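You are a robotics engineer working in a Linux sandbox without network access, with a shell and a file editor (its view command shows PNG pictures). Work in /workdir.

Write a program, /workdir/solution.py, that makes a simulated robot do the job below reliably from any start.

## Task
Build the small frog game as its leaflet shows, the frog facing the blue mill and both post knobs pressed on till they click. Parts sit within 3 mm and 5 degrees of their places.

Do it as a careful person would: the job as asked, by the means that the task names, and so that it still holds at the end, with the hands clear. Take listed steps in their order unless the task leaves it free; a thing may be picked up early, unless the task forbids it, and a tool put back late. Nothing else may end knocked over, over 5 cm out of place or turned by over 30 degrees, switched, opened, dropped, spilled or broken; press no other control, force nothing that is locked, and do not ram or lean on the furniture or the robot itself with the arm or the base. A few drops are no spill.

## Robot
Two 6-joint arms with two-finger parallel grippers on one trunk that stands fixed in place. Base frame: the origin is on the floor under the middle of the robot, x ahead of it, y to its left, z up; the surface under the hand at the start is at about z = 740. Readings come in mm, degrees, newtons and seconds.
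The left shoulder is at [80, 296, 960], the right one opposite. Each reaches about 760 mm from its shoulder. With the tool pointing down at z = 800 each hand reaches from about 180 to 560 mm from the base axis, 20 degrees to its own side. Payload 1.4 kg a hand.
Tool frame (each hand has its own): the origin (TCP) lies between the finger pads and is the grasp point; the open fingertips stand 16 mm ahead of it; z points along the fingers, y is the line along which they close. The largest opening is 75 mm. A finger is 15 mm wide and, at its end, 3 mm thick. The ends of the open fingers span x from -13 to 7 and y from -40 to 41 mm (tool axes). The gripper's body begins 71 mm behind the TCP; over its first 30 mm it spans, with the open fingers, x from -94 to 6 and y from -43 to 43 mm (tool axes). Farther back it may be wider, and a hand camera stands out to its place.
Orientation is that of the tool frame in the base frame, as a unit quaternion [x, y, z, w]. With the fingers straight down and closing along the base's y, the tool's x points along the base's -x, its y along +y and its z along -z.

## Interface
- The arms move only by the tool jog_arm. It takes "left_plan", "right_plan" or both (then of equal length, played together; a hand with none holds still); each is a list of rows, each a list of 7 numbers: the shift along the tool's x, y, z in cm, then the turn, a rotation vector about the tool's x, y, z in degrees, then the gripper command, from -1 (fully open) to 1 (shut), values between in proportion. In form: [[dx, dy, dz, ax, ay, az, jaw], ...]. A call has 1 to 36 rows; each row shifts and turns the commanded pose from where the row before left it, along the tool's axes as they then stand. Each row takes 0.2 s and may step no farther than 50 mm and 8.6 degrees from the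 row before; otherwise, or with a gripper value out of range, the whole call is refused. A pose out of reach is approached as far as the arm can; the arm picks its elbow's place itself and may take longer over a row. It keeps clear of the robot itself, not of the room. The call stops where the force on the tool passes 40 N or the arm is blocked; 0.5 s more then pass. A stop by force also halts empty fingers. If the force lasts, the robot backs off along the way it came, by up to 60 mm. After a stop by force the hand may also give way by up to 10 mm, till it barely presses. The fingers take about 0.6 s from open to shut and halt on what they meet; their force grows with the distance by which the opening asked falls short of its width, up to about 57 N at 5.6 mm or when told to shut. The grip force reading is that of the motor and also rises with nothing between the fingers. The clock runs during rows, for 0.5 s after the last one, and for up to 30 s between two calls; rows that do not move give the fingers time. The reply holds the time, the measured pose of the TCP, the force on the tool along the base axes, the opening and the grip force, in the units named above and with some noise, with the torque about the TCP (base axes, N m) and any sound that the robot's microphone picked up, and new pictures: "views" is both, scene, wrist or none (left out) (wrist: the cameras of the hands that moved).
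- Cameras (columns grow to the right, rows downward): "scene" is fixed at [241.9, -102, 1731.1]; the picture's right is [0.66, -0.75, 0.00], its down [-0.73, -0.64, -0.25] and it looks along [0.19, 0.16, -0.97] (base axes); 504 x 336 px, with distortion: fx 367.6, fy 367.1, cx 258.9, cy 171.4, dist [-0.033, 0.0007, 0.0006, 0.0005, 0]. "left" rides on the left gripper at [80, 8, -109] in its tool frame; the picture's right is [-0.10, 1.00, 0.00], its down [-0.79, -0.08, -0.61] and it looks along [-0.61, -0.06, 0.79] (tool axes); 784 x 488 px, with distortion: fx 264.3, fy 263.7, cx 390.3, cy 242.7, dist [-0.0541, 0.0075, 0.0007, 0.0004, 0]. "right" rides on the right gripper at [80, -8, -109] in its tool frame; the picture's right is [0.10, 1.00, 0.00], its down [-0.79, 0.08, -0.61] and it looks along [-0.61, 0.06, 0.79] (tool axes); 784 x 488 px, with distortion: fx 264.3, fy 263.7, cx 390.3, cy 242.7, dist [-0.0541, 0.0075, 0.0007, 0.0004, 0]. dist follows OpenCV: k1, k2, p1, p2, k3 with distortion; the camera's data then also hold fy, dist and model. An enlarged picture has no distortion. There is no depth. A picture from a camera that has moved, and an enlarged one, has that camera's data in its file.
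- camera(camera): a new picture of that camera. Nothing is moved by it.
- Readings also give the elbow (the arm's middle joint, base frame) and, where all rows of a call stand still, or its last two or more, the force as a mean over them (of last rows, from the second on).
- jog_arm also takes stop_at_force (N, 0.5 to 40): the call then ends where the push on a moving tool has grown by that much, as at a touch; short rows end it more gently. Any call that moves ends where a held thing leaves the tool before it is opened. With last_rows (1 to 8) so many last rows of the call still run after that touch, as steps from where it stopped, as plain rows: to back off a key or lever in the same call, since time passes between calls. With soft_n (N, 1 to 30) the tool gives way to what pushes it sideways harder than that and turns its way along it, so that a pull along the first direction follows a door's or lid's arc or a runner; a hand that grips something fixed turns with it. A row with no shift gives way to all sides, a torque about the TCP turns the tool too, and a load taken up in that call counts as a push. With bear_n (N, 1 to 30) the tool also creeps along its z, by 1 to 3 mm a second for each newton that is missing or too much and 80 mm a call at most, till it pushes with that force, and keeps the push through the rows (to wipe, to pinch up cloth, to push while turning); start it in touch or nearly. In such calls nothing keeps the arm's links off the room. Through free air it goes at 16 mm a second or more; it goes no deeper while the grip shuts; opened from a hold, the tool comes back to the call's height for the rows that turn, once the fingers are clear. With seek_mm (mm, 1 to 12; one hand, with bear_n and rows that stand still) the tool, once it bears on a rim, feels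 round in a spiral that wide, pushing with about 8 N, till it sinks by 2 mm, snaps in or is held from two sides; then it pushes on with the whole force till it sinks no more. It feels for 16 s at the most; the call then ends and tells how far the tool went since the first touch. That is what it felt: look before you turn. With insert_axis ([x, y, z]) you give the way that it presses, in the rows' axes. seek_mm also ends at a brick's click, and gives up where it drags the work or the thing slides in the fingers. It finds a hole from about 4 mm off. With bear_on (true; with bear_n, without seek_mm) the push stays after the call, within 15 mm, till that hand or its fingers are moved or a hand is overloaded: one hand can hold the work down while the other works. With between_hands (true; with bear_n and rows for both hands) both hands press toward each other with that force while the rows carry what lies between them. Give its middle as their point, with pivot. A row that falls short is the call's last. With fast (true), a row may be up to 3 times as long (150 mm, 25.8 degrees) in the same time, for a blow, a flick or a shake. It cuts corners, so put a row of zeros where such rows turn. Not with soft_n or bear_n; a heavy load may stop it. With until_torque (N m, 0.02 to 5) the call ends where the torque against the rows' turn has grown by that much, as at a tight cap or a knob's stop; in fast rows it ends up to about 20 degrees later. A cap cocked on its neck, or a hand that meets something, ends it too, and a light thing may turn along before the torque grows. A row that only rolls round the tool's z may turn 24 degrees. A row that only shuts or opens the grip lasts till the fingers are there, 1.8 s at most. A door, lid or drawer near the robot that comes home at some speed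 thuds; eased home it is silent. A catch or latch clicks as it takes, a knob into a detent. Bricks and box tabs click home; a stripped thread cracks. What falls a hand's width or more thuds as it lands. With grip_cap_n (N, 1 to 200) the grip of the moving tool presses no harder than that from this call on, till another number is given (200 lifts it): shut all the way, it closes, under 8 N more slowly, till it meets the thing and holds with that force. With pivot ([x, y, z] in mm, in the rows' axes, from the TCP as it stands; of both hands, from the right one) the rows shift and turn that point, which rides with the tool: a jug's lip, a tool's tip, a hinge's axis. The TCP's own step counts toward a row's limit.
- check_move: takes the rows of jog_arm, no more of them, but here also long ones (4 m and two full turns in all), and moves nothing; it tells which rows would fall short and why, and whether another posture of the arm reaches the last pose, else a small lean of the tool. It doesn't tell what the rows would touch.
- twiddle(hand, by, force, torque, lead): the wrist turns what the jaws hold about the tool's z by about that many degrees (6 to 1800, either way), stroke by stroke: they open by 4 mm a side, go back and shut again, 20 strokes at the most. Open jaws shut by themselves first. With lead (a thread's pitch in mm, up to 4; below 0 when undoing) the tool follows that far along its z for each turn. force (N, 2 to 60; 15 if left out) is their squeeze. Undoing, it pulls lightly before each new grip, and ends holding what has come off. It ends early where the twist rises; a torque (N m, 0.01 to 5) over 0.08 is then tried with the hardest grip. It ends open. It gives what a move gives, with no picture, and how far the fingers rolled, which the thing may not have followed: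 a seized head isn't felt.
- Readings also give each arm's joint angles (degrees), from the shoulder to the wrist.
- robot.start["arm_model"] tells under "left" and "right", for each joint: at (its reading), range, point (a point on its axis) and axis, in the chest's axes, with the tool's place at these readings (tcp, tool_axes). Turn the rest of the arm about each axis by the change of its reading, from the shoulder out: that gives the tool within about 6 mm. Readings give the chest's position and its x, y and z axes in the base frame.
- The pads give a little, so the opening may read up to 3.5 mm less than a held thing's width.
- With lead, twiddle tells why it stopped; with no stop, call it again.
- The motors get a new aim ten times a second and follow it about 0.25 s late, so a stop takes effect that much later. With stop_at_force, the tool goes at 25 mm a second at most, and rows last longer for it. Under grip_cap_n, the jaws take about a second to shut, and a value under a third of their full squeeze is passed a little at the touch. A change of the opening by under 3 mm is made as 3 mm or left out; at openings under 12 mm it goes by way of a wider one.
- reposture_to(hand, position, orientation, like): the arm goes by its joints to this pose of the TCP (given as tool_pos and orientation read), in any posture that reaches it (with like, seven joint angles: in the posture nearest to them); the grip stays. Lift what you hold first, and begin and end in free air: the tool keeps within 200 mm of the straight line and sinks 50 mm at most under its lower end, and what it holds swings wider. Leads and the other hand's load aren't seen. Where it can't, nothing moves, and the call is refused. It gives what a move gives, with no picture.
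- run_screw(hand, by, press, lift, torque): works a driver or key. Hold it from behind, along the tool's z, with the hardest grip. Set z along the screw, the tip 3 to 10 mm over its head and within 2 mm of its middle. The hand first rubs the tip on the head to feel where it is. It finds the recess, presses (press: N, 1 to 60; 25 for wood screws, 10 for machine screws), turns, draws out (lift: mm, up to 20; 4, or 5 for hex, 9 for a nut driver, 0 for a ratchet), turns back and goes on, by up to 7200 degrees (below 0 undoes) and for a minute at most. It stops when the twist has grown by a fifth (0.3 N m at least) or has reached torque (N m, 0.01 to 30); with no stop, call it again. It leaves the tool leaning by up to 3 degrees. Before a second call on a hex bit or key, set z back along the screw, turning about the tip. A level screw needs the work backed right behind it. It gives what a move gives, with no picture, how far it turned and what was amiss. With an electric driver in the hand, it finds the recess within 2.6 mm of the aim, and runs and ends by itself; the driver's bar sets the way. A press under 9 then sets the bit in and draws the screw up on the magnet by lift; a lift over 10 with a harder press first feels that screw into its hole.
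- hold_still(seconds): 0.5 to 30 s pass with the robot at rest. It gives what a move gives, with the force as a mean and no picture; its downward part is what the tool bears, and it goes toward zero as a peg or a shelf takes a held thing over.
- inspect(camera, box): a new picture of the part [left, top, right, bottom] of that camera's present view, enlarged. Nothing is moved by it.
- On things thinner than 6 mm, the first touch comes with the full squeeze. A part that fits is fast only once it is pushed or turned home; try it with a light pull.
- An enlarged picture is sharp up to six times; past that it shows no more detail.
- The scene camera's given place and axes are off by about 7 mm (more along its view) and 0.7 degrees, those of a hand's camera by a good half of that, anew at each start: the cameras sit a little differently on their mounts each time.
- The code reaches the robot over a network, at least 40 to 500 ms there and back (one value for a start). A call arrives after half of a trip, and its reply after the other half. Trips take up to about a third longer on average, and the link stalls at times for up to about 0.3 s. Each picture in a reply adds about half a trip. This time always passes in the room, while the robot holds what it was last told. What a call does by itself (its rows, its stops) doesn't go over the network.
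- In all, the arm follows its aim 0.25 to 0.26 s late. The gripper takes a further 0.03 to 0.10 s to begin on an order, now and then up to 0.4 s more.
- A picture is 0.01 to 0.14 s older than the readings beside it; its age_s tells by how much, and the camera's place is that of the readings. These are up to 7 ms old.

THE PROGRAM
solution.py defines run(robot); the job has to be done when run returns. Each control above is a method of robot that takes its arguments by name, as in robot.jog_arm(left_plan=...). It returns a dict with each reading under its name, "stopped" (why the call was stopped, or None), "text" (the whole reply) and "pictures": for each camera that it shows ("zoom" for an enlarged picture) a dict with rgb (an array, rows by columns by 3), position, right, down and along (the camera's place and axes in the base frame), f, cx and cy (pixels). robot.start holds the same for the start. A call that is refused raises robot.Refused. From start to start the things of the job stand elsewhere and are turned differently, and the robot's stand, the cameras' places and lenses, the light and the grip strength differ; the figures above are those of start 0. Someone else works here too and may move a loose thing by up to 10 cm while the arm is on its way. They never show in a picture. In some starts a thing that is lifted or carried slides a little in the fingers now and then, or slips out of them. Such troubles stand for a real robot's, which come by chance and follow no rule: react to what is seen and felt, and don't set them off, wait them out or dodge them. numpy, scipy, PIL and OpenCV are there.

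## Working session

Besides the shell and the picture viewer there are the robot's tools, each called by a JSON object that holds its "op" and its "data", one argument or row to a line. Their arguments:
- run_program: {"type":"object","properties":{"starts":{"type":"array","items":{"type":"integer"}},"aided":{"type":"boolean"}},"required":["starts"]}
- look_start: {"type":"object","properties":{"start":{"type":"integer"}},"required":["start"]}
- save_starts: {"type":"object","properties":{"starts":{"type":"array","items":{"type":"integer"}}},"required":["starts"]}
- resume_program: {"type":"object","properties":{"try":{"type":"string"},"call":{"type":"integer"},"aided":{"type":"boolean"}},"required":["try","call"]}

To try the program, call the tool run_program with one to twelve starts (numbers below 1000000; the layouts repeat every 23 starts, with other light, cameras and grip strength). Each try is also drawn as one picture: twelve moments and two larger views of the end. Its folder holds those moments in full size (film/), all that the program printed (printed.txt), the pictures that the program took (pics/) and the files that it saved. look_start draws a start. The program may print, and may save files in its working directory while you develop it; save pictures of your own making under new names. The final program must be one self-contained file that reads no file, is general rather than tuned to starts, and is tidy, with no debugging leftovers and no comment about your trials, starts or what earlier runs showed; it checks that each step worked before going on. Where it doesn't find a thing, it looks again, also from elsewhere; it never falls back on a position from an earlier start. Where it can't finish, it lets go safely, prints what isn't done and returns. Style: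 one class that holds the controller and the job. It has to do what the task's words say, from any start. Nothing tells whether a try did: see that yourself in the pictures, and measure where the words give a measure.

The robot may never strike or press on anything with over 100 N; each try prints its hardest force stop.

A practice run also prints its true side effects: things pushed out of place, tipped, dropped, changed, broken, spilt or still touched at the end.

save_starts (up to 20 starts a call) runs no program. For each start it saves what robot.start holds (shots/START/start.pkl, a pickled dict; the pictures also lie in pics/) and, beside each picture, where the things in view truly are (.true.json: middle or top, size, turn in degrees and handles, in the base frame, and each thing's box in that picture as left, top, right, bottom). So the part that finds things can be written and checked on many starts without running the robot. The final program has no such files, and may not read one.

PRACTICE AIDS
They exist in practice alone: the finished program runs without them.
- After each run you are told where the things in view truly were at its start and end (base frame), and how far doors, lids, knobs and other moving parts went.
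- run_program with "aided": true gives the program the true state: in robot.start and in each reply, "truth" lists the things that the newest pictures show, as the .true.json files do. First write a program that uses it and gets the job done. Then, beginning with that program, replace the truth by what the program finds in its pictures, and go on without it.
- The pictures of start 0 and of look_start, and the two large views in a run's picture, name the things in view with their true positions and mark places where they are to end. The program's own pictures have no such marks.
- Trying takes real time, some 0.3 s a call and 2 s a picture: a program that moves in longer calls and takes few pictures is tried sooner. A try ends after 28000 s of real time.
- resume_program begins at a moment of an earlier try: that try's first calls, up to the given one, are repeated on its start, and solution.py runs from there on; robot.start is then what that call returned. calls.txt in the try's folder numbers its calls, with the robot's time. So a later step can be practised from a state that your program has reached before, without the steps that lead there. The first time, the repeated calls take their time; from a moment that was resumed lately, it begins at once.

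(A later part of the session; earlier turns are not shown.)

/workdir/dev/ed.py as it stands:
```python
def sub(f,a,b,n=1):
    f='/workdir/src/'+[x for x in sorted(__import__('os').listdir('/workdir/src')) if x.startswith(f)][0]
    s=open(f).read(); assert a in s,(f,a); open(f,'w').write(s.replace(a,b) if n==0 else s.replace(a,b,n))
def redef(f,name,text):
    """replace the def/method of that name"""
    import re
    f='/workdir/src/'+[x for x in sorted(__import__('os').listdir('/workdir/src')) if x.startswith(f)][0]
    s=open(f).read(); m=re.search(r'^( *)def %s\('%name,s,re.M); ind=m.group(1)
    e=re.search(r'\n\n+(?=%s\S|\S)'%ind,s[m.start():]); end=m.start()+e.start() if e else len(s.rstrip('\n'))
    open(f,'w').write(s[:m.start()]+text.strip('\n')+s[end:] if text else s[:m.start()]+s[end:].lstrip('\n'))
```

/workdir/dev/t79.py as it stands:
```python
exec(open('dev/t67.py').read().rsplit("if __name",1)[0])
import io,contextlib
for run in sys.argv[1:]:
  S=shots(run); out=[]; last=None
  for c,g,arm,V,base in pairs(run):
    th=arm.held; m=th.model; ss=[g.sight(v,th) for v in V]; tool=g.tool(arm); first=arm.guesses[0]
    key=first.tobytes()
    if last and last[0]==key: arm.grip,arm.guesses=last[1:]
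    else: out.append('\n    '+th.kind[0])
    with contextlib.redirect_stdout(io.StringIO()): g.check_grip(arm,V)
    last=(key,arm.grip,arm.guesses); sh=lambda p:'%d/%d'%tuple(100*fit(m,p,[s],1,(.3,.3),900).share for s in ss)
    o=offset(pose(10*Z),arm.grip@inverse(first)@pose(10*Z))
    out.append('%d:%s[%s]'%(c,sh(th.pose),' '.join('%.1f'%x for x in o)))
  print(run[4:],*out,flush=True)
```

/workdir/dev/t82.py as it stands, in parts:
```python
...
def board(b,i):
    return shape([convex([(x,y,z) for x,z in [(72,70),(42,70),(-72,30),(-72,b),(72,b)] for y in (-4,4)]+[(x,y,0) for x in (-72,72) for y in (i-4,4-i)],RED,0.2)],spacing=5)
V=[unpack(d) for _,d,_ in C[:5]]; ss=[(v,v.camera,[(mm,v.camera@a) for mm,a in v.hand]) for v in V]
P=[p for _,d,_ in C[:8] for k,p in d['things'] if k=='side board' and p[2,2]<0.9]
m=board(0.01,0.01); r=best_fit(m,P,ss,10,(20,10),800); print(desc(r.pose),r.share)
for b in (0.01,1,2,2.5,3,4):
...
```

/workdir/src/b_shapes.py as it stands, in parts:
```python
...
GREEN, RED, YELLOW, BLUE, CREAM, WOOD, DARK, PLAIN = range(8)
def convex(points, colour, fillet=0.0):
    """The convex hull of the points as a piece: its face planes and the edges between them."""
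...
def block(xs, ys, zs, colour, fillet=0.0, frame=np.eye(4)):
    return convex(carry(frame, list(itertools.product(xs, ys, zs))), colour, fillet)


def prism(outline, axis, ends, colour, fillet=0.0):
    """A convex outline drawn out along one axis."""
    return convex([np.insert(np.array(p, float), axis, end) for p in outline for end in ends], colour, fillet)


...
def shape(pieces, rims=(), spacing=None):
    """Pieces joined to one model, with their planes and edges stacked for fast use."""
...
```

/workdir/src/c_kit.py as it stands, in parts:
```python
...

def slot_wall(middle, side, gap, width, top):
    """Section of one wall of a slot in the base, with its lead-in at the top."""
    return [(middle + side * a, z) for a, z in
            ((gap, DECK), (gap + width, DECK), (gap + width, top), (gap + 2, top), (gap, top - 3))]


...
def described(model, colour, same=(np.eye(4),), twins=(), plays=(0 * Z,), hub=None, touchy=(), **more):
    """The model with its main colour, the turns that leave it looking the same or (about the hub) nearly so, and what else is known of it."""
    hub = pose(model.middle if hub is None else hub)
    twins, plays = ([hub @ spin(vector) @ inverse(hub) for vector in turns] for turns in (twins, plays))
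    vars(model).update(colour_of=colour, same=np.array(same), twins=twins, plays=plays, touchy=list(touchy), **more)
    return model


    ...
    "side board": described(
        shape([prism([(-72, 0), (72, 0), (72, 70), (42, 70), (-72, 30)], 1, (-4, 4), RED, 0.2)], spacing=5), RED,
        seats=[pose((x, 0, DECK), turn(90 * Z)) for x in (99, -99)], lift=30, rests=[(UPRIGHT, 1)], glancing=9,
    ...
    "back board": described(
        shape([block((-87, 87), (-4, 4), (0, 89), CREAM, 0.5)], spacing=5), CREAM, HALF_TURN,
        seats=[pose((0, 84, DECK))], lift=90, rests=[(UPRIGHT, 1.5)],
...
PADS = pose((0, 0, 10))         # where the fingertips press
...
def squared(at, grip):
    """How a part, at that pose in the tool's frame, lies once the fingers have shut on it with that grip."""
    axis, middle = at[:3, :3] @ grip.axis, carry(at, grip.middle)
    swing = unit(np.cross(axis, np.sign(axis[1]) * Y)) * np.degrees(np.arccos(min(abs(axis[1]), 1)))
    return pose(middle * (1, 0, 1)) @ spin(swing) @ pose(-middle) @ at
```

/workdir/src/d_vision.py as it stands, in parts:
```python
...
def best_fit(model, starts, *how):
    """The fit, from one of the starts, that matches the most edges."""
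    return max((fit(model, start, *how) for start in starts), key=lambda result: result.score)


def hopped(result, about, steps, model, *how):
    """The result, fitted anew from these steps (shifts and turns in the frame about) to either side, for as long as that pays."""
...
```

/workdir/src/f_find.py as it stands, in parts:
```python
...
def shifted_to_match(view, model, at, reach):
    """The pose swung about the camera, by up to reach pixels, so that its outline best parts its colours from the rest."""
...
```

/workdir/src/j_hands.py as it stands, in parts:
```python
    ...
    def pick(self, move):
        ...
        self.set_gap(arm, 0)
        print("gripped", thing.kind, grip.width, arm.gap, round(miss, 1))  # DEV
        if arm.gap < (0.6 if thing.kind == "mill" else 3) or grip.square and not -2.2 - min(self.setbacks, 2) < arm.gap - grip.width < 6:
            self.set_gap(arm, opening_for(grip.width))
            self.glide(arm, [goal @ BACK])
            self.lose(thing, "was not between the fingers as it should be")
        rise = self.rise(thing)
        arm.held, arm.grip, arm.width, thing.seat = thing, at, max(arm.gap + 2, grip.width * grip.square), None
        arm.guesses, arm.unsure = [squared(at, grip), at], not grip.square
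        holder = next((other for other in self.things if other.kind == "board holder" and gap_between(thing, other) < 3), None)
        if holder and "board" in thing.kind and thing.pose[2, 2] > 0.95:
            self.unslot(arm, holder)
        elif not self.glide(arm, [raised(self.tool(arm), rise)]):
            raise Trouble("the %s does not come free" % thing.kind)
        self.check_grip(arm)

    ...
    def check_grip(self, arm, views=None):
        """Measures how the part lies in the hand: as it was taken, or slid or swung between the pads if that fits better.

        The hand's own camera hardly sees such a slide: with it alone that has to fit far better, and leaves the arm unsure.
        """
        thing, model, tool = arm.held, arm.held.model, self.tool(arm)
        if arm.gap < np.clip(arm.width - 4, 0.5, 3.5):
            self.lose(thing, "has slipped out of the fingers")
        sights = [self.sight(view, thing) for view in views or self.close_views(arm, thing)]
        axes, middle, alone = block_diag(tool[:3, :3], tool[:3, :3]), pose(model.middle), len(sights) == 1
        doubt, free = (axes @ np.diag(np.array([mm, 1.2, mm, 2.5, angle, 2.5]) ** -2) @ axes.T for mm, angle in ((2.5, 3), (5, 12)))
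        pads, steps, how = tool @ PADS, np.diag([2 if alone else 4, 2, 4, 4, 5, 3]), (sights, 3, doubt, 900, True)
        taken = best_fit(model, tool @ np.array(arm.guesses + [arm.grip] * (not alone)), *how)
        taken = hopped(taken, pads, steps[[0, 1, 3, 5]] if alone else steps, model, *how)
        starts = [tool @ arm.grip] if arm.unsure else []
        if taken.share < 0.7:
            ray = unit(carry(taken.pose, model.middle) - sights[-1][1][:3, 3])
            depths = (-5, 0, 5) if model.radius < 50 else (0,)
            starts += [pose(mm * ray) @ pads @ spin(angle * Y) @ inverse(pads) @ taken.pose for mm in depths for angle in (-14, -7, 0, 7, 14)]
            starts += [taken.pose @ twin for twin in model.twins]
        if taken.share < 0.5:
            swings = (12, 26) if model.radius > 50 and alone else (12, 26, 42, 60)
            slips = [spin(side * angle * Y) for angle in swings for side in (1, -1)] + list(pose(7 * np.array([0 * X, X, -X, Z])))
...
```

View /workdir/pics/b.png

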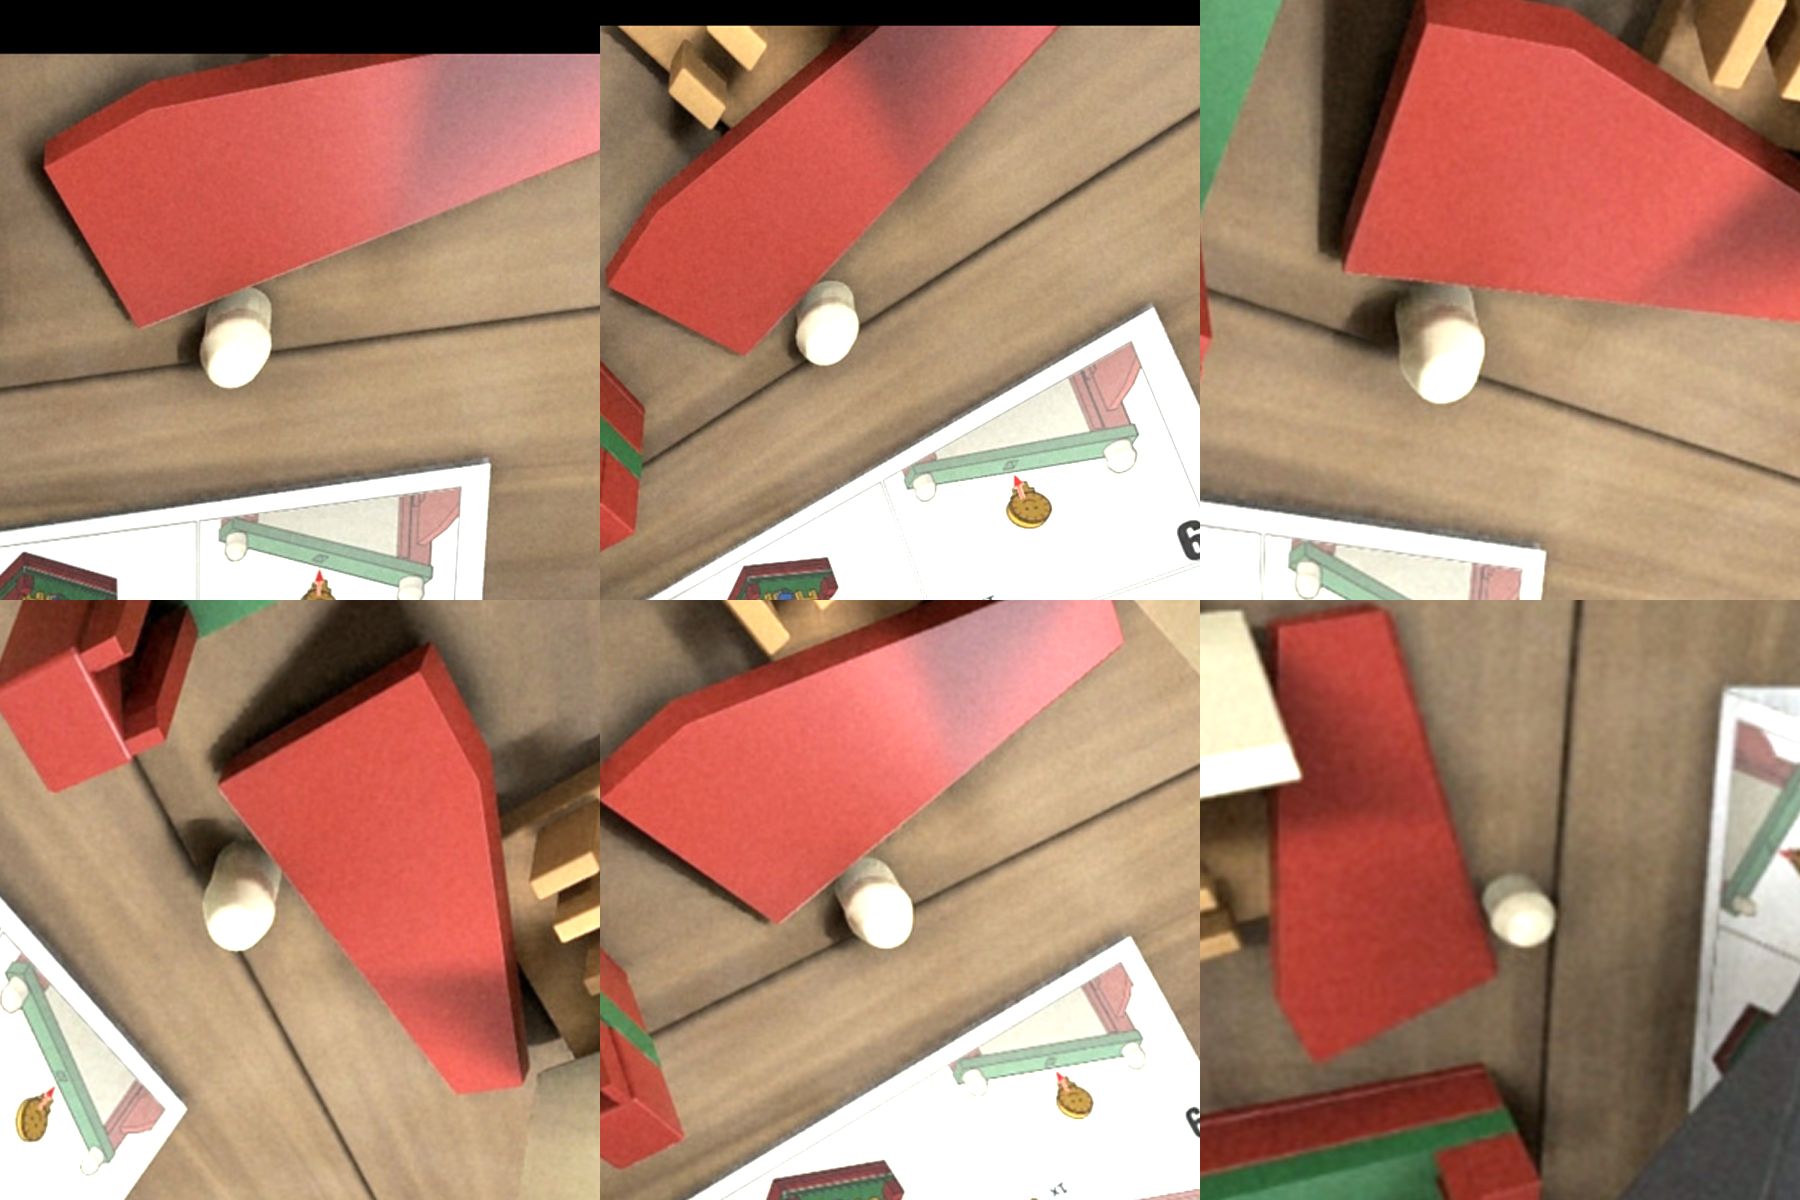

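```bash
cd /workdir && export OMP_NUM_THREADS=1 && sed -i "s|^P=\[p for.*|P=[pose((540+dx,224-dx/2,742),turn(-117*Z))@spin(a*X) for a in (-65,-50,50,65) for dx in (0,8,16)]|" dev/t82.py && python3 dev/t82.py
```

```text
32
(534.0 220.1 736.2 y-114.6 t46.6) 0.04622386462464297
0.01 [np.float64(0.02), np.float64(0.01), np.float64(0.06), np.float64(0.11), np.float64(0.02)] 0.041
1 [np.float64(0.02), np.float64(0.01), np.float64(0.06), np.float64(0.11), np.float64(0.02)] 0.041
2 [np.float64(0.02), np.float64(0.01), np.float64(0.05), np.float64(0.12), np.float64(0.02)] 0.042
2.5 [np.float64(0.02), np.float64(0.01), np.float64(0.11), np.float64(0.12), np.float64(0.01)] 0.039
3 [np.float64(0.01), np.float64(0.01), np.float64(0.11), np.float64(0.12), np.float64(0.01)] 0.038
4 [np.float64(0.01), np.float64(0.01), np.float64(0.04), np.float64(0.11), np.float64(0.01)] 0.037
[array([  99.49, -276.68,   67.87]), array([  40.28, -293.83,   86.73]), array([ 240.  , -194.51,  110.25]), array([ 249.65, -174.96,  157.26]), array([ 116.38, -285.58,   76.67])]
```

```bash
cd /workdir && export OMP_NUM_THREADS=1 && python3 - <<'E'
s=open('dev/t82.py').read()
s=s.replace("m=board(0.01,0.01); r=best_fit(m,P,ss,10,(20,10),800)","m=board(0.01,0.01); r=best_fit(m,[shifted_to_match(V[3],described(m,RED),q,60) for q in P],ss,25,(30,15),800)")
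open('dev/t82.py','w').write(s)
E
python3 dev/t82.py; grep -n "side board" runs/041_start95/notes.txt | tail -8 | cut -c1-200
```

```text
32
(494.6 213.6 758.1 y-93.5 t101.6) 0.5644522819279064
0.01 [np.float64(0.43), np.float64(0.58), np.float64(0.63), np.float64(0.57), np.float64(0.54)] 0.57
1 [np.float64(0.43), np.float64(0.57), np.float64(0.64), np.float64(0.58), np.float64(0.57)] 0.574
2 [np.float64(0.44), np.float64(0.58), np.float64(0.35), np.float64(0.59), np.float64(0.59)] 0.577
2.5 [np.float64(0.44), np.float64(0.55), np.float64(0.36), np.float64(0.59), np.float64(0.6)] 0.579
3 [np.float64(0.45), np.float64(0.55), np.float64(0.36), np.float64(0.58), np.float64(0.59)] 0.573
4 [np.float64(0.44), np.float64(0.55), np.float64(0.36), np.float64(0.59), np.float64(0.59)] 0.575
[array([  31.56, -201.17, -166.06]), array([ -23.02, -230.23, -147.85]), array([ 194.07, -176.7 , -130.24]), array([ 220.17, -201.79,  -93.17]), array([  47.41, -212.47, -174.01])]
189:spot side board 0.07 [539. 522. 772.]
190:spot side board 0.05 [493. 518. 810.]
191:spot side board 0.05 [520. 547. 807.]
192:slotted side board 0.04 311 [21.9 17.5  0.9  0.8  0.4  1. ]
193:slotted side board 0.05 246 [  28.2    8.2   -2.2    0.3    0.2 -179.5]
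194:spot side board 1.03 [514. 220. 751.]
195:Setback: no hand can get at the side board
197:Not done: side board, back board, rail, knob, knob, sun
```

```bash
cd /workdir && export OMP_NUM_THREADS=1 && python3 - <<'E'
exec(open('/workdir/dev/ed.py').read())
sub('c','''def slot_wall(''','''def board_shape(top, colour, fillet):
    """A board with a bevelled foot; its top edge runs through these corners."""
    half = top[-1][0]
    faces = [(x, y, z) for x, z in top + [(half, 2.5), (-half, 2.5)] for y in (-4, 4)]
    return shape([convex(faces + [(x, y, 0) for x in (-half, half) for y in (-1.8, 1.8)], colour, fillet)], spacing=5)


def slot_wall(''')
sub('c','shape([prism([(-72, 0), (72, 0), (72, 70), (42, 70), (-72, 30)], 1, (-4, 4), RED, 0.2)], spacing=5), RED,','board_shape([(-72, 30), (42, 70), (72, 70)], RED, 0.2), RED,')
sub('c','shape([block((-87, 87), (-4, 4), (0, 89), CREAM, 0.5)], spacing=5), CREAM,','board_shape([(-87, 89), (87, 89)], CREAM, 0.5), CREAM,')
E
(python3 dev/t79.py 041_start113 041_start95 041_start92 > /tmp/a.txt &  python3 dev/t79.py 041_start102 041_start103 041_start105 041_start110 041_start114 > /tmp/b.txt; wait; cat /tmp/a.txt /tmp/b.txt)
```

```text
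start113 
    s 320:38/63[4.1 0.0 -1.6 2.5 -0.3 -0.0] 326:38/66[4.9 -0.2 -2.3 3.2 -0.6 0.1] 332:38/72[5.4 -0.3 -2.7 3.6 -0.7 0.3] 344:38/72[5.8 -0.3 -3.7 3.3 0.7 0.3] 350:38/65[6.7 -0.4 -4.2 3.8 -0.1 0.3] 356:40/69[8.3 -0.2 -5.2 4.4 -0.3 0.2] 368:41/63[9.9 -0.2 -6.2 4.2 -2.5 0.4] 374:40/66[9.9 -0.4 -6.3 4.6 -2.8 0.4] 380:40/62[10.2 -0.5 -6.2 4.8 -2.9 0.5] 392:39/66[9.6 -0.3 -7.1 4.7 -4.4 0.5] 398:39/68[9.7 -0.9 -9.3 7.3 -5.8 1.1] 404:46/63[9.4 -1.3 -11.8 9.8 -6.7 1.7] 
    s 457:59/45[-5.6 -0.1 6.1 -0.4 1.8 -0.2] 463:61/59[-5.5 0.3 6.9 -0.9 2.1 -0.6] 479:65/75[-5.4 0.2 7.0 -0.6 0.4 -0.4] 491:65/54[-4.9 0.2 6.4 -1.2 -3.0 -0.7] 503:66/66[-6.2 0.5 7.3 -1.2 -5.2 -0.8] 
    s 539:69/52[0.6 -0.0 -1.1 -0.4 -0.4 -0.5] 545:60/56[0.7 -0.0 -1.6 -0.5 -0.2 -0.5] 
    s 578:88/82[-0.1 -0.3 -0.1 -0.4 -0.4 -0.1] 584:65/84[-0.6 -0.3 -0.3 -0.1 -0.6 -0.3] 
    b 655:69/93[0.7 -0.2 14.7 -0.0 0.2 -0.4] 661:78/87[0.5 0.1 15.2 -0.8 0.2 -0.2] 667:60/75[4.8 -0.9 11.8 -1.3 -2.0 0.5]
start95 
    s 288:85/72[1.1 -0.2 -1.8 0.1 0.2 -0.3] 294:81/61[1.1 -0.2 -1.9 0.1 0.2 -0.3]
start92 
    s 345:83/77[-0.2 0.7 2.9 -0.6 -3.9 0.4] 348:73/78[-0.8 0.7 3.3 -0.5 -3.9 0.4] 
    s 382:86/75[1.4 0.7 2.4 -0.5 -4.7 0.6] 386:66/73[0.7 0.6 3.4 -0.7 -4.9 0.7] 
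    b 516:83/83[2.3 0.4 0.3 -0.0 -0.8 0.6] 521:78/85[2.8 0.4 1.0 0.0 -0.9 0.6]
start102 
    s 234:88/52[1.6 0.2 -1.2 0.3 -0.1 0.2] 240:77/66[1.3 0.3 -1.5 0.3 0.1 0.2] 
    s 292:74/91[0.6 0.1 -2.9 0.1 -0.5 0.2] 297:63/70[1.7 0.3 0.7 -0.2 -0.9 0.1] 
    b 364:93/89[0.4 0.3 -1.4 0.3 0.6 0.2] 370:92/85[0.5 0.2 -1.6 0.3 0.6 0.2]
start103 
    s 300:67/50[-0.4 0.4 -2.0 -0.2 -0.6 0.2] 306:66/65[-0.2 0.4 -2.1 0.0 -0.7 0.1] 
    s 332:83/74[0.9 0.3 -0.7 -0.4 0.1 0.4] 336:71/66[1.1 0.2 -1.0 -0.2 -0.1 0.3] 
    b 363:57/85[3.0 1.0 -3.0 0.4 -0.7 -0.2] 369:56/79[4.2 1.3 -3.7 0.6 -0.8 -0.5]
start105 
    s 207:48/45[-1.1 0.8 0.5 0.1 -1.3 0.3] 210:43/49[-1.0 1.0 0.6 -0.2 -1.1 0.3] 
    s 240:87/50[1.6 0.6 1.1 -0.3 -0.8 0.4] 246:81/54[2.4 0.8 1.2 -0.4 -0.7 0.3] 
    b 276:89/88[1.5 1.2 -1.3 0.3 -0.4 0.2]
start110 
    s 444:70/51[0.1 0.7 0.0 -0.0 0.4 0.2] 450:56/67[-0.1 0.6 0.6 0.1 0.3 0.3] 
    s 480:68/55[-1.6 0.9 -2.3 -0.3 -1.0 0.4] 486:66/55[-1.4 0.9 -2.0 -0.2 -1.0 0.4] 
    b 538:85/96[1.1 0.8 -0.4 0.2 0.2 0.3]
start114 
    s 320:66/77[-2.7 -0.1 2.3 -0.3 -0.0 0.1] 326:68/86[-3.0 -0.2 2.4 0.2 0.2 0.1] 
    s 354:70/71[-3.2 -0.3 0.6 -0.0 -0.1 0.1] 360:72/78[-3.7 -0.4 1.0 0.3 -0.0 0.2] 
    b 392:68/92[-0.1 -0.2 -1.3 0.2 -0.4 0.2] 396:65/82[1.5 -0.0 -1.7 0.2 -0.6 0.1]
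```

```bash
cd /workdir && export OMP_NUM_THREADS=1 && python3 - <<'E'
exec(open('/workdir/dev/ed.py').read())
sub('j','''arm.guesses, arm.unsure = [squared(at, grip), at], not grip.square''','''arm.guesses, arm.unsure = [squared(at, grip)] + [at] * ("board" not in thing.kind), not grip.square''')
sub('j','''        The hand's own camera hardly sees such a slide: with it alone that has to fit far better, and leaves the arm unsure.
''','''        The hand's own camera hardly sees such a slide: with it alone that has to fit far better, and leaves the arm unsure.
        A board always lies flat on the pads.
''')
sub('j','''        doubt, free = (axes @ np.diag(np.array([mm, 1.2, mm, 2.5, angle, 2.5]) ** -2) @ axes.T for mm, angle in ((2.5, 3), (5, 12)))
        pads, steps, how = tool @ PADS, np.diag([2 if alone else 4, 2, 4, 4, 5, 3]), (sights, 3, doubt, 900, True)
        taken = best_fit(model, tool @ np.array(arm.guesses + [arm.grip] * (not alone)), *how)
        taken = hopped(taken, pads, steps[[0, 1, 3, 5]] if alone else steps, model, *how)
''','''        askew = 0.4 if "board" in thing.kind else 2.5
        doubt, free = (axes @ np.diag(np.array([mm, 1.2, mm, askew, angle, askew]) ** -2) @ axes.T for mm, angle in ((2.5, 3), (5, 12)))
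        steps = np.diag([2 if alone else 4, 2, 4, 4, 5, 3])[[True, True, not alone, askew > 1, not alone, askew > 1]]
        if askew < 1 and not alone:
            steps = np.vstack([steps, [(x, 0, 8, 0, 0, 0) for x in (-6, 0, 6)]])
        pads, how = tool @ PADS, (sights, 3, doubt, 900, True)
        taken = best_fit(model, tool @ np.array(arm.guesses + [arm.grip] * (not alone)), *how)
        taken = hopped(taken, pads, steps, model, *how)
''')
s=open('dev/t79.py').read()
s=s.replace("else: out.append('\\n    '+th.kind[0])","else: out.append('\\n    '+th.kind[0]); arm.guesses=arm.guesses[:1]; arm.grip=first")
open('dev/t79.py','w').write(s)
E
(python3 dev/t79.py 041_start113 041_start95 041_start92 > /tmp/a.txt &  python3 dev/t79.py 041_start102 041_start103 041_start105 040_start91 > /tmp/b.txt; wait; cat /tmp/a.txt /tmp/b.txt)
```

```text
start113 
    s 320:64/56[-3.3 -0.4 2.4 -0.2 0.5 -0.4] 326:67/54[-3.6 -0.3 2.5 -0.3 0.5 -0.4] 332:72/55[-3.7 0.2 2.9 -0.6 0.6 -0.3] 344:74/66[-2.8 0.3 1.7 -0.7 2.1 -0.2] 350:75/61[-2.7 0.1 1.6 -0.7 1.3 -0.3] 356:79/50[-2.8 -0.1 1.5 -0.7 1.3 -0.4] 368:79/56[-2.3 -0.3 0.4 -0.7 -0.6 -0.4] 374:81/47[-2.3 -0.1 0.5 -0.7 -0.9 -0.5] 380:77/52[-2.2 -0.1 0.5 -0.7 -0.9 -0.5] 392:77/48[-1.9 -0.2 -0.9 -0.6 -2.4 -0.5] 398:76/52[-1.9 -0.2 -0.5 -0.6 -2.8 -0.5] 404:78/53[-2.0 -0.4 -0.5 -0.4 -2.9 -0.4] 
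    s 457:60/46[-5.4 -0.2 6.0 -0.1 2.2 -0.3] 463:63/52[-5.4 -0.0 6.0 -0.2 1.8 -0.4] 479:65/74[-5.3 0.2 6.7 -0.3 0.3 -0.4] 491:66/53[-4.8 -0.1 6.1 -0.5 -3.0 -0.6] 503:66/61[-6.2 0.3 7.2 -0.9 -5.3 -0.7] 
    s 539:69/52[0.6 -0.1 -1.2 -0.1 -0.6 -0.4] 545:60/55[0.7 -0.1 -1.7 -0.2 -0.3 -0.4] 
    s 578:88/82[-0.2 -0.4 -0.2 -0.2 -0.5 -0.2] 584:66/85[-0.5 -0.3 -0.3 -0.2 -0.6 -0.2] 
    b 655:69/93[0.6 -0.2 14.7 -0.0 0.2 -0.5] 661:80/86[0.3 0.2 15.3 -0.7 0.1 -0.3] 667:49/75[1.0 0.2 15.7 -0.8 -1.9 0.0]
start95 
    s 288:85/72[1.1 -0.2 -1.8 0.0 0.2 -0.3] 294:81/61[1.1 -0.2 -1.9 0.1 0.2 -0.3]
start92 
    s 345:84/78[-0.3 0.7 2.8 -0.3 -3.9 0.4] 348:72/77[-0.8 0.7 3.2 -0.4 -3.9 0.4] 
    s 382:86/75[1.2 0.7 2.4 -0.2 -4.8 0.6] 386:67/74[0.6 0.6 3.4 -0.4 -4.9 0.7] 
    b 516:83/84[2.3 0.4 0.3 -0.0 -0.8 0.5] 521:78/85[2.8 0.4 1.0 0.0 -0.9 0.6]
start102 
    s 234:88/53[1.6 0.3 -1.3 0.1 -0.1 0.2] 240:77/67[1.2 0.3 -1.5 0.2 0.0 0.2] 
    s 292:74/91[0.6 0.2 -2.9 0.1 -0.5 0.2] 297:63/73[1.9 0.2 0.9 -0.0 -0.8 0.1] 
    b 364:94/89[0.5 0.2 -1.4 0.3 0.6 0.2] 370:92/85[0.5 0.2 -1.6 0.3 0.6 0.2]
start103 
    s 300:68/51[-0.4 0.4 -2.0 -0.0 -0.6 0.1] 306:66/66[-0.1 0.4 -2.1 -0.0 -0.7 0.1] 
    s 332:84/74[0.8 0.3 -0.8 -0.1 0.1 0.2] 336:71/67[1.1 0.2 -1.0 -0.2 -0.1 0.3] 
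    b 363:58/85[3.1 1.0 -3.2 0.4 -0.6 -0.2] 369:54/80[4.0 1.3 -3.7 0.5 -0.8 -0.4]
start105 
    s 207:49/46[-1.1 0.9 0.6 0.0 -1.2 0.2] 210:44/49[-1.0 0.9 0.5 -0.0 -1.1 0.3] 
    s 240:87/49[1.6 0.6 1.0 -0.1 -0.8 0.3] 246:81/54[2.3 0.8 1.2 -0.2 -0.7 0.3] 
    b 276:88/87[1.5 1.2 -1.2 0.3 -0.4 0.1]
start91 
    s 319:70/64[1.2 0.5 -1.9 0.0 2.0 0.1] 323:68/68[1.4 0.4 -2.3 -0.1 2.1 0.1] 
    s 352:88/86[-0.8 0.4 -0.3 0.1 -0.2 0.3] 355:71/83[-0.5 0.5 -0.5 0.1 -0.6 0.2] 368:79/84[0.3 0.5 -2.0 0.1 10.9 0.3] 372:83/80[0.3 0.5 -2.4 0.1 11.4 0.1] 383:85/79[0.5 0.5 -3.1 0.1 16.6 0.1] 388:83/77[0.5 0.5 -3.4 0.1 16.7 0.1] 400:86/84[0.5 0.4 -4.2 0.1 23.3 0.1] 404:84/84[0.9 0.4 -4.5 0.1 24.6 0.0] 
    s 422:41/58[4.4 0.7 0.3 0.1 6.4 0.1] 427:43/57[-2.6 1.2 6.6 0.1 7.5 -0.2] 436:45/50[-2.6 1.3 7.5 0.2 14.4 -0.1] 442:35/46[0.2 1.0 5.9 0.3 15.3 -0.1] 447:41/48[-1.9 1.1 6.6 0.4 14.9 -0.2] 459:48/43[-2.1 1.0 6.9 0.6 16.3 -0.1] 476:50/6[-4.8 2.0 8.2 0.4 22.1 -0.4] 481:48/12[-4.6 2.5 9.7 0.5 22.5 -0.4] 
    s 503:41/4[1.6 0.2 6.4 0.1 32.3 -0.1] 509:53/5[0.2 0.9 8.4 0.2 32.8 -0.1] 523:6/49[7.2 3.5 24.4 -0.1 42.1 -0.1] 529:49/4[3.7 0.5 23.3 -0.0 44.0 -0.2] 539:50/7[5.2 -0.3 23.8 0.0 43.9 -0.3] 552:34/13[3.4 2.4 24.0 -0.1 46.1 -0.2] 557:53/8[3.9 1.0 23.9 0.2 44.2 -0.3]
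```

```bash
cd /workdir && cat src/i_plan.py && sed -n '/^def room_between/,/^$/p' src/e_arm.py && grep -n -B3 -A6 "no clear way" runs/041_start95/notes.txt | cut -c1-170 | head -30
```

```text
    # ------------------------------------------------------------ planning

    def strain(self, arm, model, grips, at, lift, world, spare=SPARE[0], least=0.8):
        """What each grip costs with the part at that pose, for the arm's posture and for want of room.

        Of the poses that look the same the best is taken; these are returned too. least is the smallest margin allowed.
        """
        tools = (at @ model.same)[:, None] @ grips.pose
        costs = ease(arm.name, arm.errors, tools, lift, least)
        for width in np.unique(grips.width):
            rooms, wide = np.where(np.isfinite(costs) & (grips.width == width), 99.0, -99.0), opening_for(width, spare)
            for rise, back, gap in ((0, 0, wide), (0, 0, width), (0, 0.5, wide), (0, 1, wide), (min(lift / 2, 16), 0, width), (lift, 0, width)):
                good = rooms > least - 0.5
                if good.any():
                    rooms[good] = np.minimum(rooms[good], self.hand_room(raised(tools[good], rise) @ pose(back * BACK[:3, 3]), gap, world, 7))
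            good = rooms > least - 0.5
            if good.any():
                between_arms = room_between({arm.name: joints_for(arm.name, tools[good]), arm.other.name: PARKED[arm.other.name]})
                rooms[good] = np.minimum(rooms[good], np.nan_to_num(between_arms, nan=99) - 10)
            tight = np.where(rooms > least - 0.5, 3 * ramp(rooms, 6.5, 1.5) ** 2 + 7 * ramp(rooms, 1.5, 0), np.inf)
            costs += np.where(grips.width == width, tight, 0)
        return costs.min(0), at @ model.same[costs.argmin(0)]

    def takes(self, thing, world):
        """The grips worth trying on the part, what taking it with each costs each arm, and the part's poses that go with them.

        It costs more where something stands between the camera and the part.
        """
        def judged(grips):
            costs, poses = zip(*(self.strain(arm, thing.model, grips, thing.pose, self.rise(thing), world) for arm in self.arms.values()))
            costs, poses = np.stack(costs, 1), np.stack(poses, 1)
            eyes, middle = carry(poses @ grips.pose[:, None] @ BACK, EYE).reshape(-1, 3), carry(thing.pose, thing.model.middle)
            blind = np.any([hidden(other.model, carry(inverse(other.pose), middle), carry(inverse(other.pose), eyes)) for other in world], 0)
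            whim = self.random.uniform(0, min(self.setbacks, 3), costs.shape)
            return Record(**vars(grips), take=costs + grips.cost[:, None] + 2.5 * blind.reshape(-1, 2) + whim, start=poses)

        grips = judged(grips_of(thing.kind))
        if grips.take.min() > 3 and thing.model.radius < 50:
            askew = judged(grips_of(thing.kind, True))
            askew.take += 1
            grips = joined(grips, rows_of(askew, np.unique(np.argsort(askew.take, 0)[:20])))
        return grips

    def built_up_to(self, kind):
        """Stand-ins for the parts that will be on the base before this kind."""
        return [Record(model=KIT[earlier], pose=self.base.pose @ seat)
                for earlier in set(ORDER[:ORDER.index(kind)]) for seat in KIT[earlier].seats]

    def free_seats(self, kind):
        return [k for k in range(len(KIT[kind].seats)) if not any(t.kind == kind and t.seat == k for t in self.things)]

    def resting_places(self, thing, world):
        """Poses in which the part could be put on the bare table, with what each costs; at a pinch, as it lies or is held."""
        model, grid, count = thing.model, table_grid(4.0), 260 * min(1 + self.setbacks, 3)
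        inland = ndimage.distance_transform_edt(self.bare) * 4
        rests = [(spin(rest), cost) for rest, cost in model.rests if cost < 5 or self.setbacks]
        attitudes = [thing.pose[:3, :3]] + [turn(180 * Y) @ arm.grip[:3, :3] for arm in self.arms.values() if arm.held is thing]
        rests += [(pose(axes=axes), 30) for axes in attitudes if self.setbacks > 1]
        cells = np.argwhere(inland > 12)
        poses, costs = [], []
        for cell in cells[self.random.integers(len(cells), size=12 * count)] if len(cells) else []:
            rest, cost = rests[self.random.integers(len(rests))]
            at = spin(self.random.uniform(0, 360) * Z) @ rest @ pose(-model.middle)
            poses.append(pose(grid[tuple(cell)] - carry(at, model.corners)[:, 2].min() * Z) @ at)
            costs.append(cost)
        poses = np.reshape(poses, (-1, 4, 4))
        points = carry(poses, model.skin[::len(model.skin) // 80 + 1])
        cells = np.clip((points[..., :2] - grid[0, 0, :2]) / 4, 0, np.array(inland.shape) - 1).astype(int)
        rooms = np.full(len(poses), 40.0)
        for other in world:
            rooms = np.minimum(rooms, distance_to(other.model, carry(inverse(other.pose), points)).min(-1))
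        good = np.flatnonzero((rooms > 14) & (inland[cells[..., 0], cells[..., 1]].min(-1) > 4))[:count]
        return poses[good], np.array(costs)[good] + 1.5 * ramp(rooms[good], 40, 14)

    def plan(self, thing, aside=False, coming=()):
        """The first move of the cheapest way to take the part to a seat, directly or by way of the table; None if there is none.

        At the seat, the camera had better look down than ahead. With aside, the part is put on the table in any case,
        clear of what is coming. A part in a hand starts from there.
        """
        model, arms = thing.model, list(self.arms.values())
        seats = list(itertools.product(self.free_seats(thing.kind), model.plays))
        later = self.others(thing) + self.built_up_to(thing.kind) + list(coming)
        base = next((other.pose for other in coming if other.model is self.base.model), self.base.pose)
        holder = next((arm for arm in arms if arm.held is thing), None)
        if holder:
            grips = joined(grips_of(thing.kind), rows_of(grips_of(thing.kind), [0]))
            grips.pose[-1], grips.width[-1], grips.depth[-1] = inverse(holder.grip), holder.width, 0
            grips.take, grips.start = np.full((len(grips.cost), 2), np.inf), np.zeros((len(grips.cost), 2, 4, 4))
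            grips.take[-1, arms.index(holder)] = 0
        else:
            grips = self.takes(thing, self.others(thing))
        take = grips.take.T

        def strains(*where):
            found = [self.strain(arm, model, grips, *where) for arm in arms]
            if holder:
                costs, poses = found[arms.index(holder)]
                costs[-1:], poses[-1:] = self.strain(holder, model, rows_of(grips, [-1]), *where, least=-0.4)
            return [np.array(column) for column in zip(*found)]

        def move(a, g, cost, goal, seat):
            return Record(thing=thing, arm=arms[a], grip=rows_of(grips, g), start=grips.start[g, a], cost=cost, goal=goal, seat=seat)

        at_base = [other for other in later if other is not self.base or base is self.base.pose]
        seatings = [strains(base @ model.seats[k] @ play, model.lift + HOVER + 3, at_base, SPARE[-1]) for k, play in seats]
        seat_costs, seat_poses = map(np.array, zip(*seatings))
        seat_costs += 2.5 * ramp(-(seat_poses @ grips.pose)[..., 2, 0], 0.3, 0.85)
        put = np.where(grips.square, seat_costs.min(0), np.inf)
        a, g = np.unravel_index((take + put).argmin(), take.shape)
        k = seat_costs[:, a, g].argmin()
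        best = None if aside or np.isinf((take + put)[a, g]) else move(a, g, (take + put)[a, g], inverse(base) @ seat_poses[k, a, g], seats[k][0])
        if best and best.cost < REGRIP or np.isinf(take.min()) or np.isinf(put.min()) and not (holder or aside):
            return best
        places, place_costs = self.resting_places(thing, later)
        lowest = hand_balls(40)[ConvexHull(hand_balls(40)[:, :3]).vertices]
        holds = np.full((len(places),) + take.shape, np.inf)
        for same in model.same[::len(model.same) // 9 + 1]:
            tools = (places @ same)[:, None] @ grips.pose
            high = (tools[..., 2, :3] @ lowest[:, :3].T - lowest[:, 3]).min(-1) + tools[..., 2, 3] > TABLE
            for a, arm in enumerate(arms):
                holds[:, a][high] = np.minimum(holds[:, a][high], ease(arm.name, arm.errors, tools[high], 30) + 0.3)
        checked, again = {}, np.where(grips.square & (grips.depth > 0), grips.cost, np.inf)
        for _ in range(min(40, len(places))):
            stops = holds + (REGRIP + place_costs)[:, None, None] / 2
            left = (stops + again + put).min((1, 2))
            for _ in range(2):
                left = (stops + again + np.minimum(put, (stops + left[:, None, None]).min(0))).min((1, 2))
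            totals = take + stops + np.minimum(left, 50 if holder or aside else np.inf)[:, None, None]
            sure = np.isin(np.arange(len(places)), list(checked))[:, None, None]
            i, a, g = np.unravel_index((totals - 0.15 * len(checked) * sure).argmin(), totals.shape)
            if totals[i, a, g] >= (best.cost if best else np.inf):
                break
            if i in checked:
                return move(a, g, totals[i, a, g], checked[i][a, g], None)
            holds[i], checked[i] = strains(places[i], 30, later)
        return best

    def rise(self, thing):
        """How far the part has to be lifted to come free."""
        over_base = (np.abs(carry(inverse(self.base.pose) @ thing.pose, thing.model.middle)[:2]) < self.base.model.high[:2]).all()
        return max(30, thing.model.lift + 12 if over_base else 0)

    def shut_in(self, kind):
        """A later part that would be hard to get at once this kind is on the base, or None."""
        coming = [Record(model=KIT[kind], pose=self.base.pose @ seat) for seat in KIT[kind].seats]
        for thing in self.loose():
            if thing.kind != kind and norm(thing.pose[:2, 3] - self.base.pose[:2, 3]) < 260:
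                before, after = (self.takes(thing, self.others(thing) + more).take.min() for more in ([], coming))
                if after > before + 1.5:
                    return thing
        return None

    def blocking(self, kind):
        """A later part that keeps the hands from a part of this kind, or None."""
        for thing, other in itertools.product(self.loose(kind), self.loose()):
            if other.kind != kind and gap_between(other, thing) < 45:
                world = self.others(thing, other)
                if self.takes(thing, world).take.min() < self.takes(thing, world + [other]).take.min() - 5:
                    return other
        return None

    def seat_cost(self, kind, world):
        """What the best grip costs at the hardest seat of this kind."""
        model, grips, world = KIT[kind], grips_of(kind), world + self.built_up_to(kind)
        return max(min((self.strain(arm, model, grips, self.base.pose @ seat, model.lift + HOVER + 3, world, SPARE[-1])[0] + grips.cost).min()
                       for arm in self.arms.values()) for seat in model.seats)

    def pull_for(self, kinds):
        """How far to draw the base nearer so that these kinds and their seats are within reach, and the parts in its way."""
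        home, options, easy = self.base.pose, [], max(5.5 - 0.7 * self.setbacks, 3.5)
        free = [thing for thing in self.others(self.base) if thing.seat is None]
        gaps = [min(gap_between(thing, self.base) - 3, 12) for thing in free]
        for length in (0, 28, 42, 65, 90):
            self.move_base(pose(-length * X) @ home)
            in_the_way = [thing for thing, gap in zip(free, gaps) if gap_between(thing, self.base) < gap]
            if length and length + self.pulled > MOST_PULL or any("holder" in thing.kind for thing in in_the_way):
                break
            world = self.others(*in_the_way)
            costs = [self.takes(thing, self.others(thing, *in_the_way)).take.min()
                     for thing in world if thing.kind in kinds and thing.seat is None and thing.pose[0, 3] > home[0, 3]]
            costs += [self.seat_cost(kind, [t for t in world if t.kind not in ORDER]) + 2.5 for kind in kinds]
            options.append((np.clip(costs, easy, 20).sum() + len(in_the_way) + length / 20, length, in_the_way))
            if max(costs) < easy + 1:
                break
        self.move_base(home)
        return min(options)[1:]
def room_between(joints):
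    """The room between the two arms, with the joint angles given by hand."""
    left, right = (bulk_of(hand, joints[hand]) for hand in HANDS)
    return norm(left[..., :, None, :] - right[..., None, :, :]).min((-1, -2)) - 130
22-sits frog True 0.35 523 [-0.1  0.  -0.9  0.9 -1.  -0.5]
23-== call 102 t=264 cpu=110 PICK mill left w2 d9 sq1 c2.1 tilt 48 from (403 -306 753 y-126 t90) to 0
24-confirm mill 0.79 0.8 462 [ 2.  -2.8 -1.4  0.6 -0.   0.5]
25:Setback: no clear way for the left arm
26-   (call 107)
27-== call 107 t=281 cpu=116 PICK mill left w2 d9 sq1 c2.6 tilt 47 from (405 -309 752 y-126 t90) to 0
28-confirm mill 0.81 0.81 461 [-0.6 -0.5 -0.3  0.   0.1 -0.1]
29-confirm mill 0.76 0.72 929 [-0.5  0.9 -0.2  0.  -0.  -0. ]
30-confirm mill 0.53 0.18 1379 [-0.9 -0.6  1.  -0.  -0.   0. ]
31-Setback: the mill is not where it was
32-   (call 118)
33-  -- search, call 118
34:Setback: no clear way for the left arm
35-   (call 118)
36-  -- search, call 118
37:Setback: no clear way for the left arm
38-   (call 118)
39-  -- search, call 118
40:Setback: no clear way for the left arm
41-   (call 118)
42-  -- search, call 118
43:Setback: no clear way for the left arm
44-   (call 122)
45-  -- search, call 122
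46-spot mill 0.78 [ 388. -296.  751.]
47-== call 135 t=357 cpu=140 PICK mill right w54 d9 sq1 c2.7 tilt 28 from (388 -296 766 y57 t180) to 0
48-confirm mill 0.73 0.72 525 [-0.1  0.2  1.1 -0.1  0.6  0. ]
49-confirm mill 0.6 0.53 912 [ 1.7 -0.5 -0.9 -0.3  0.1 -0.4]
```

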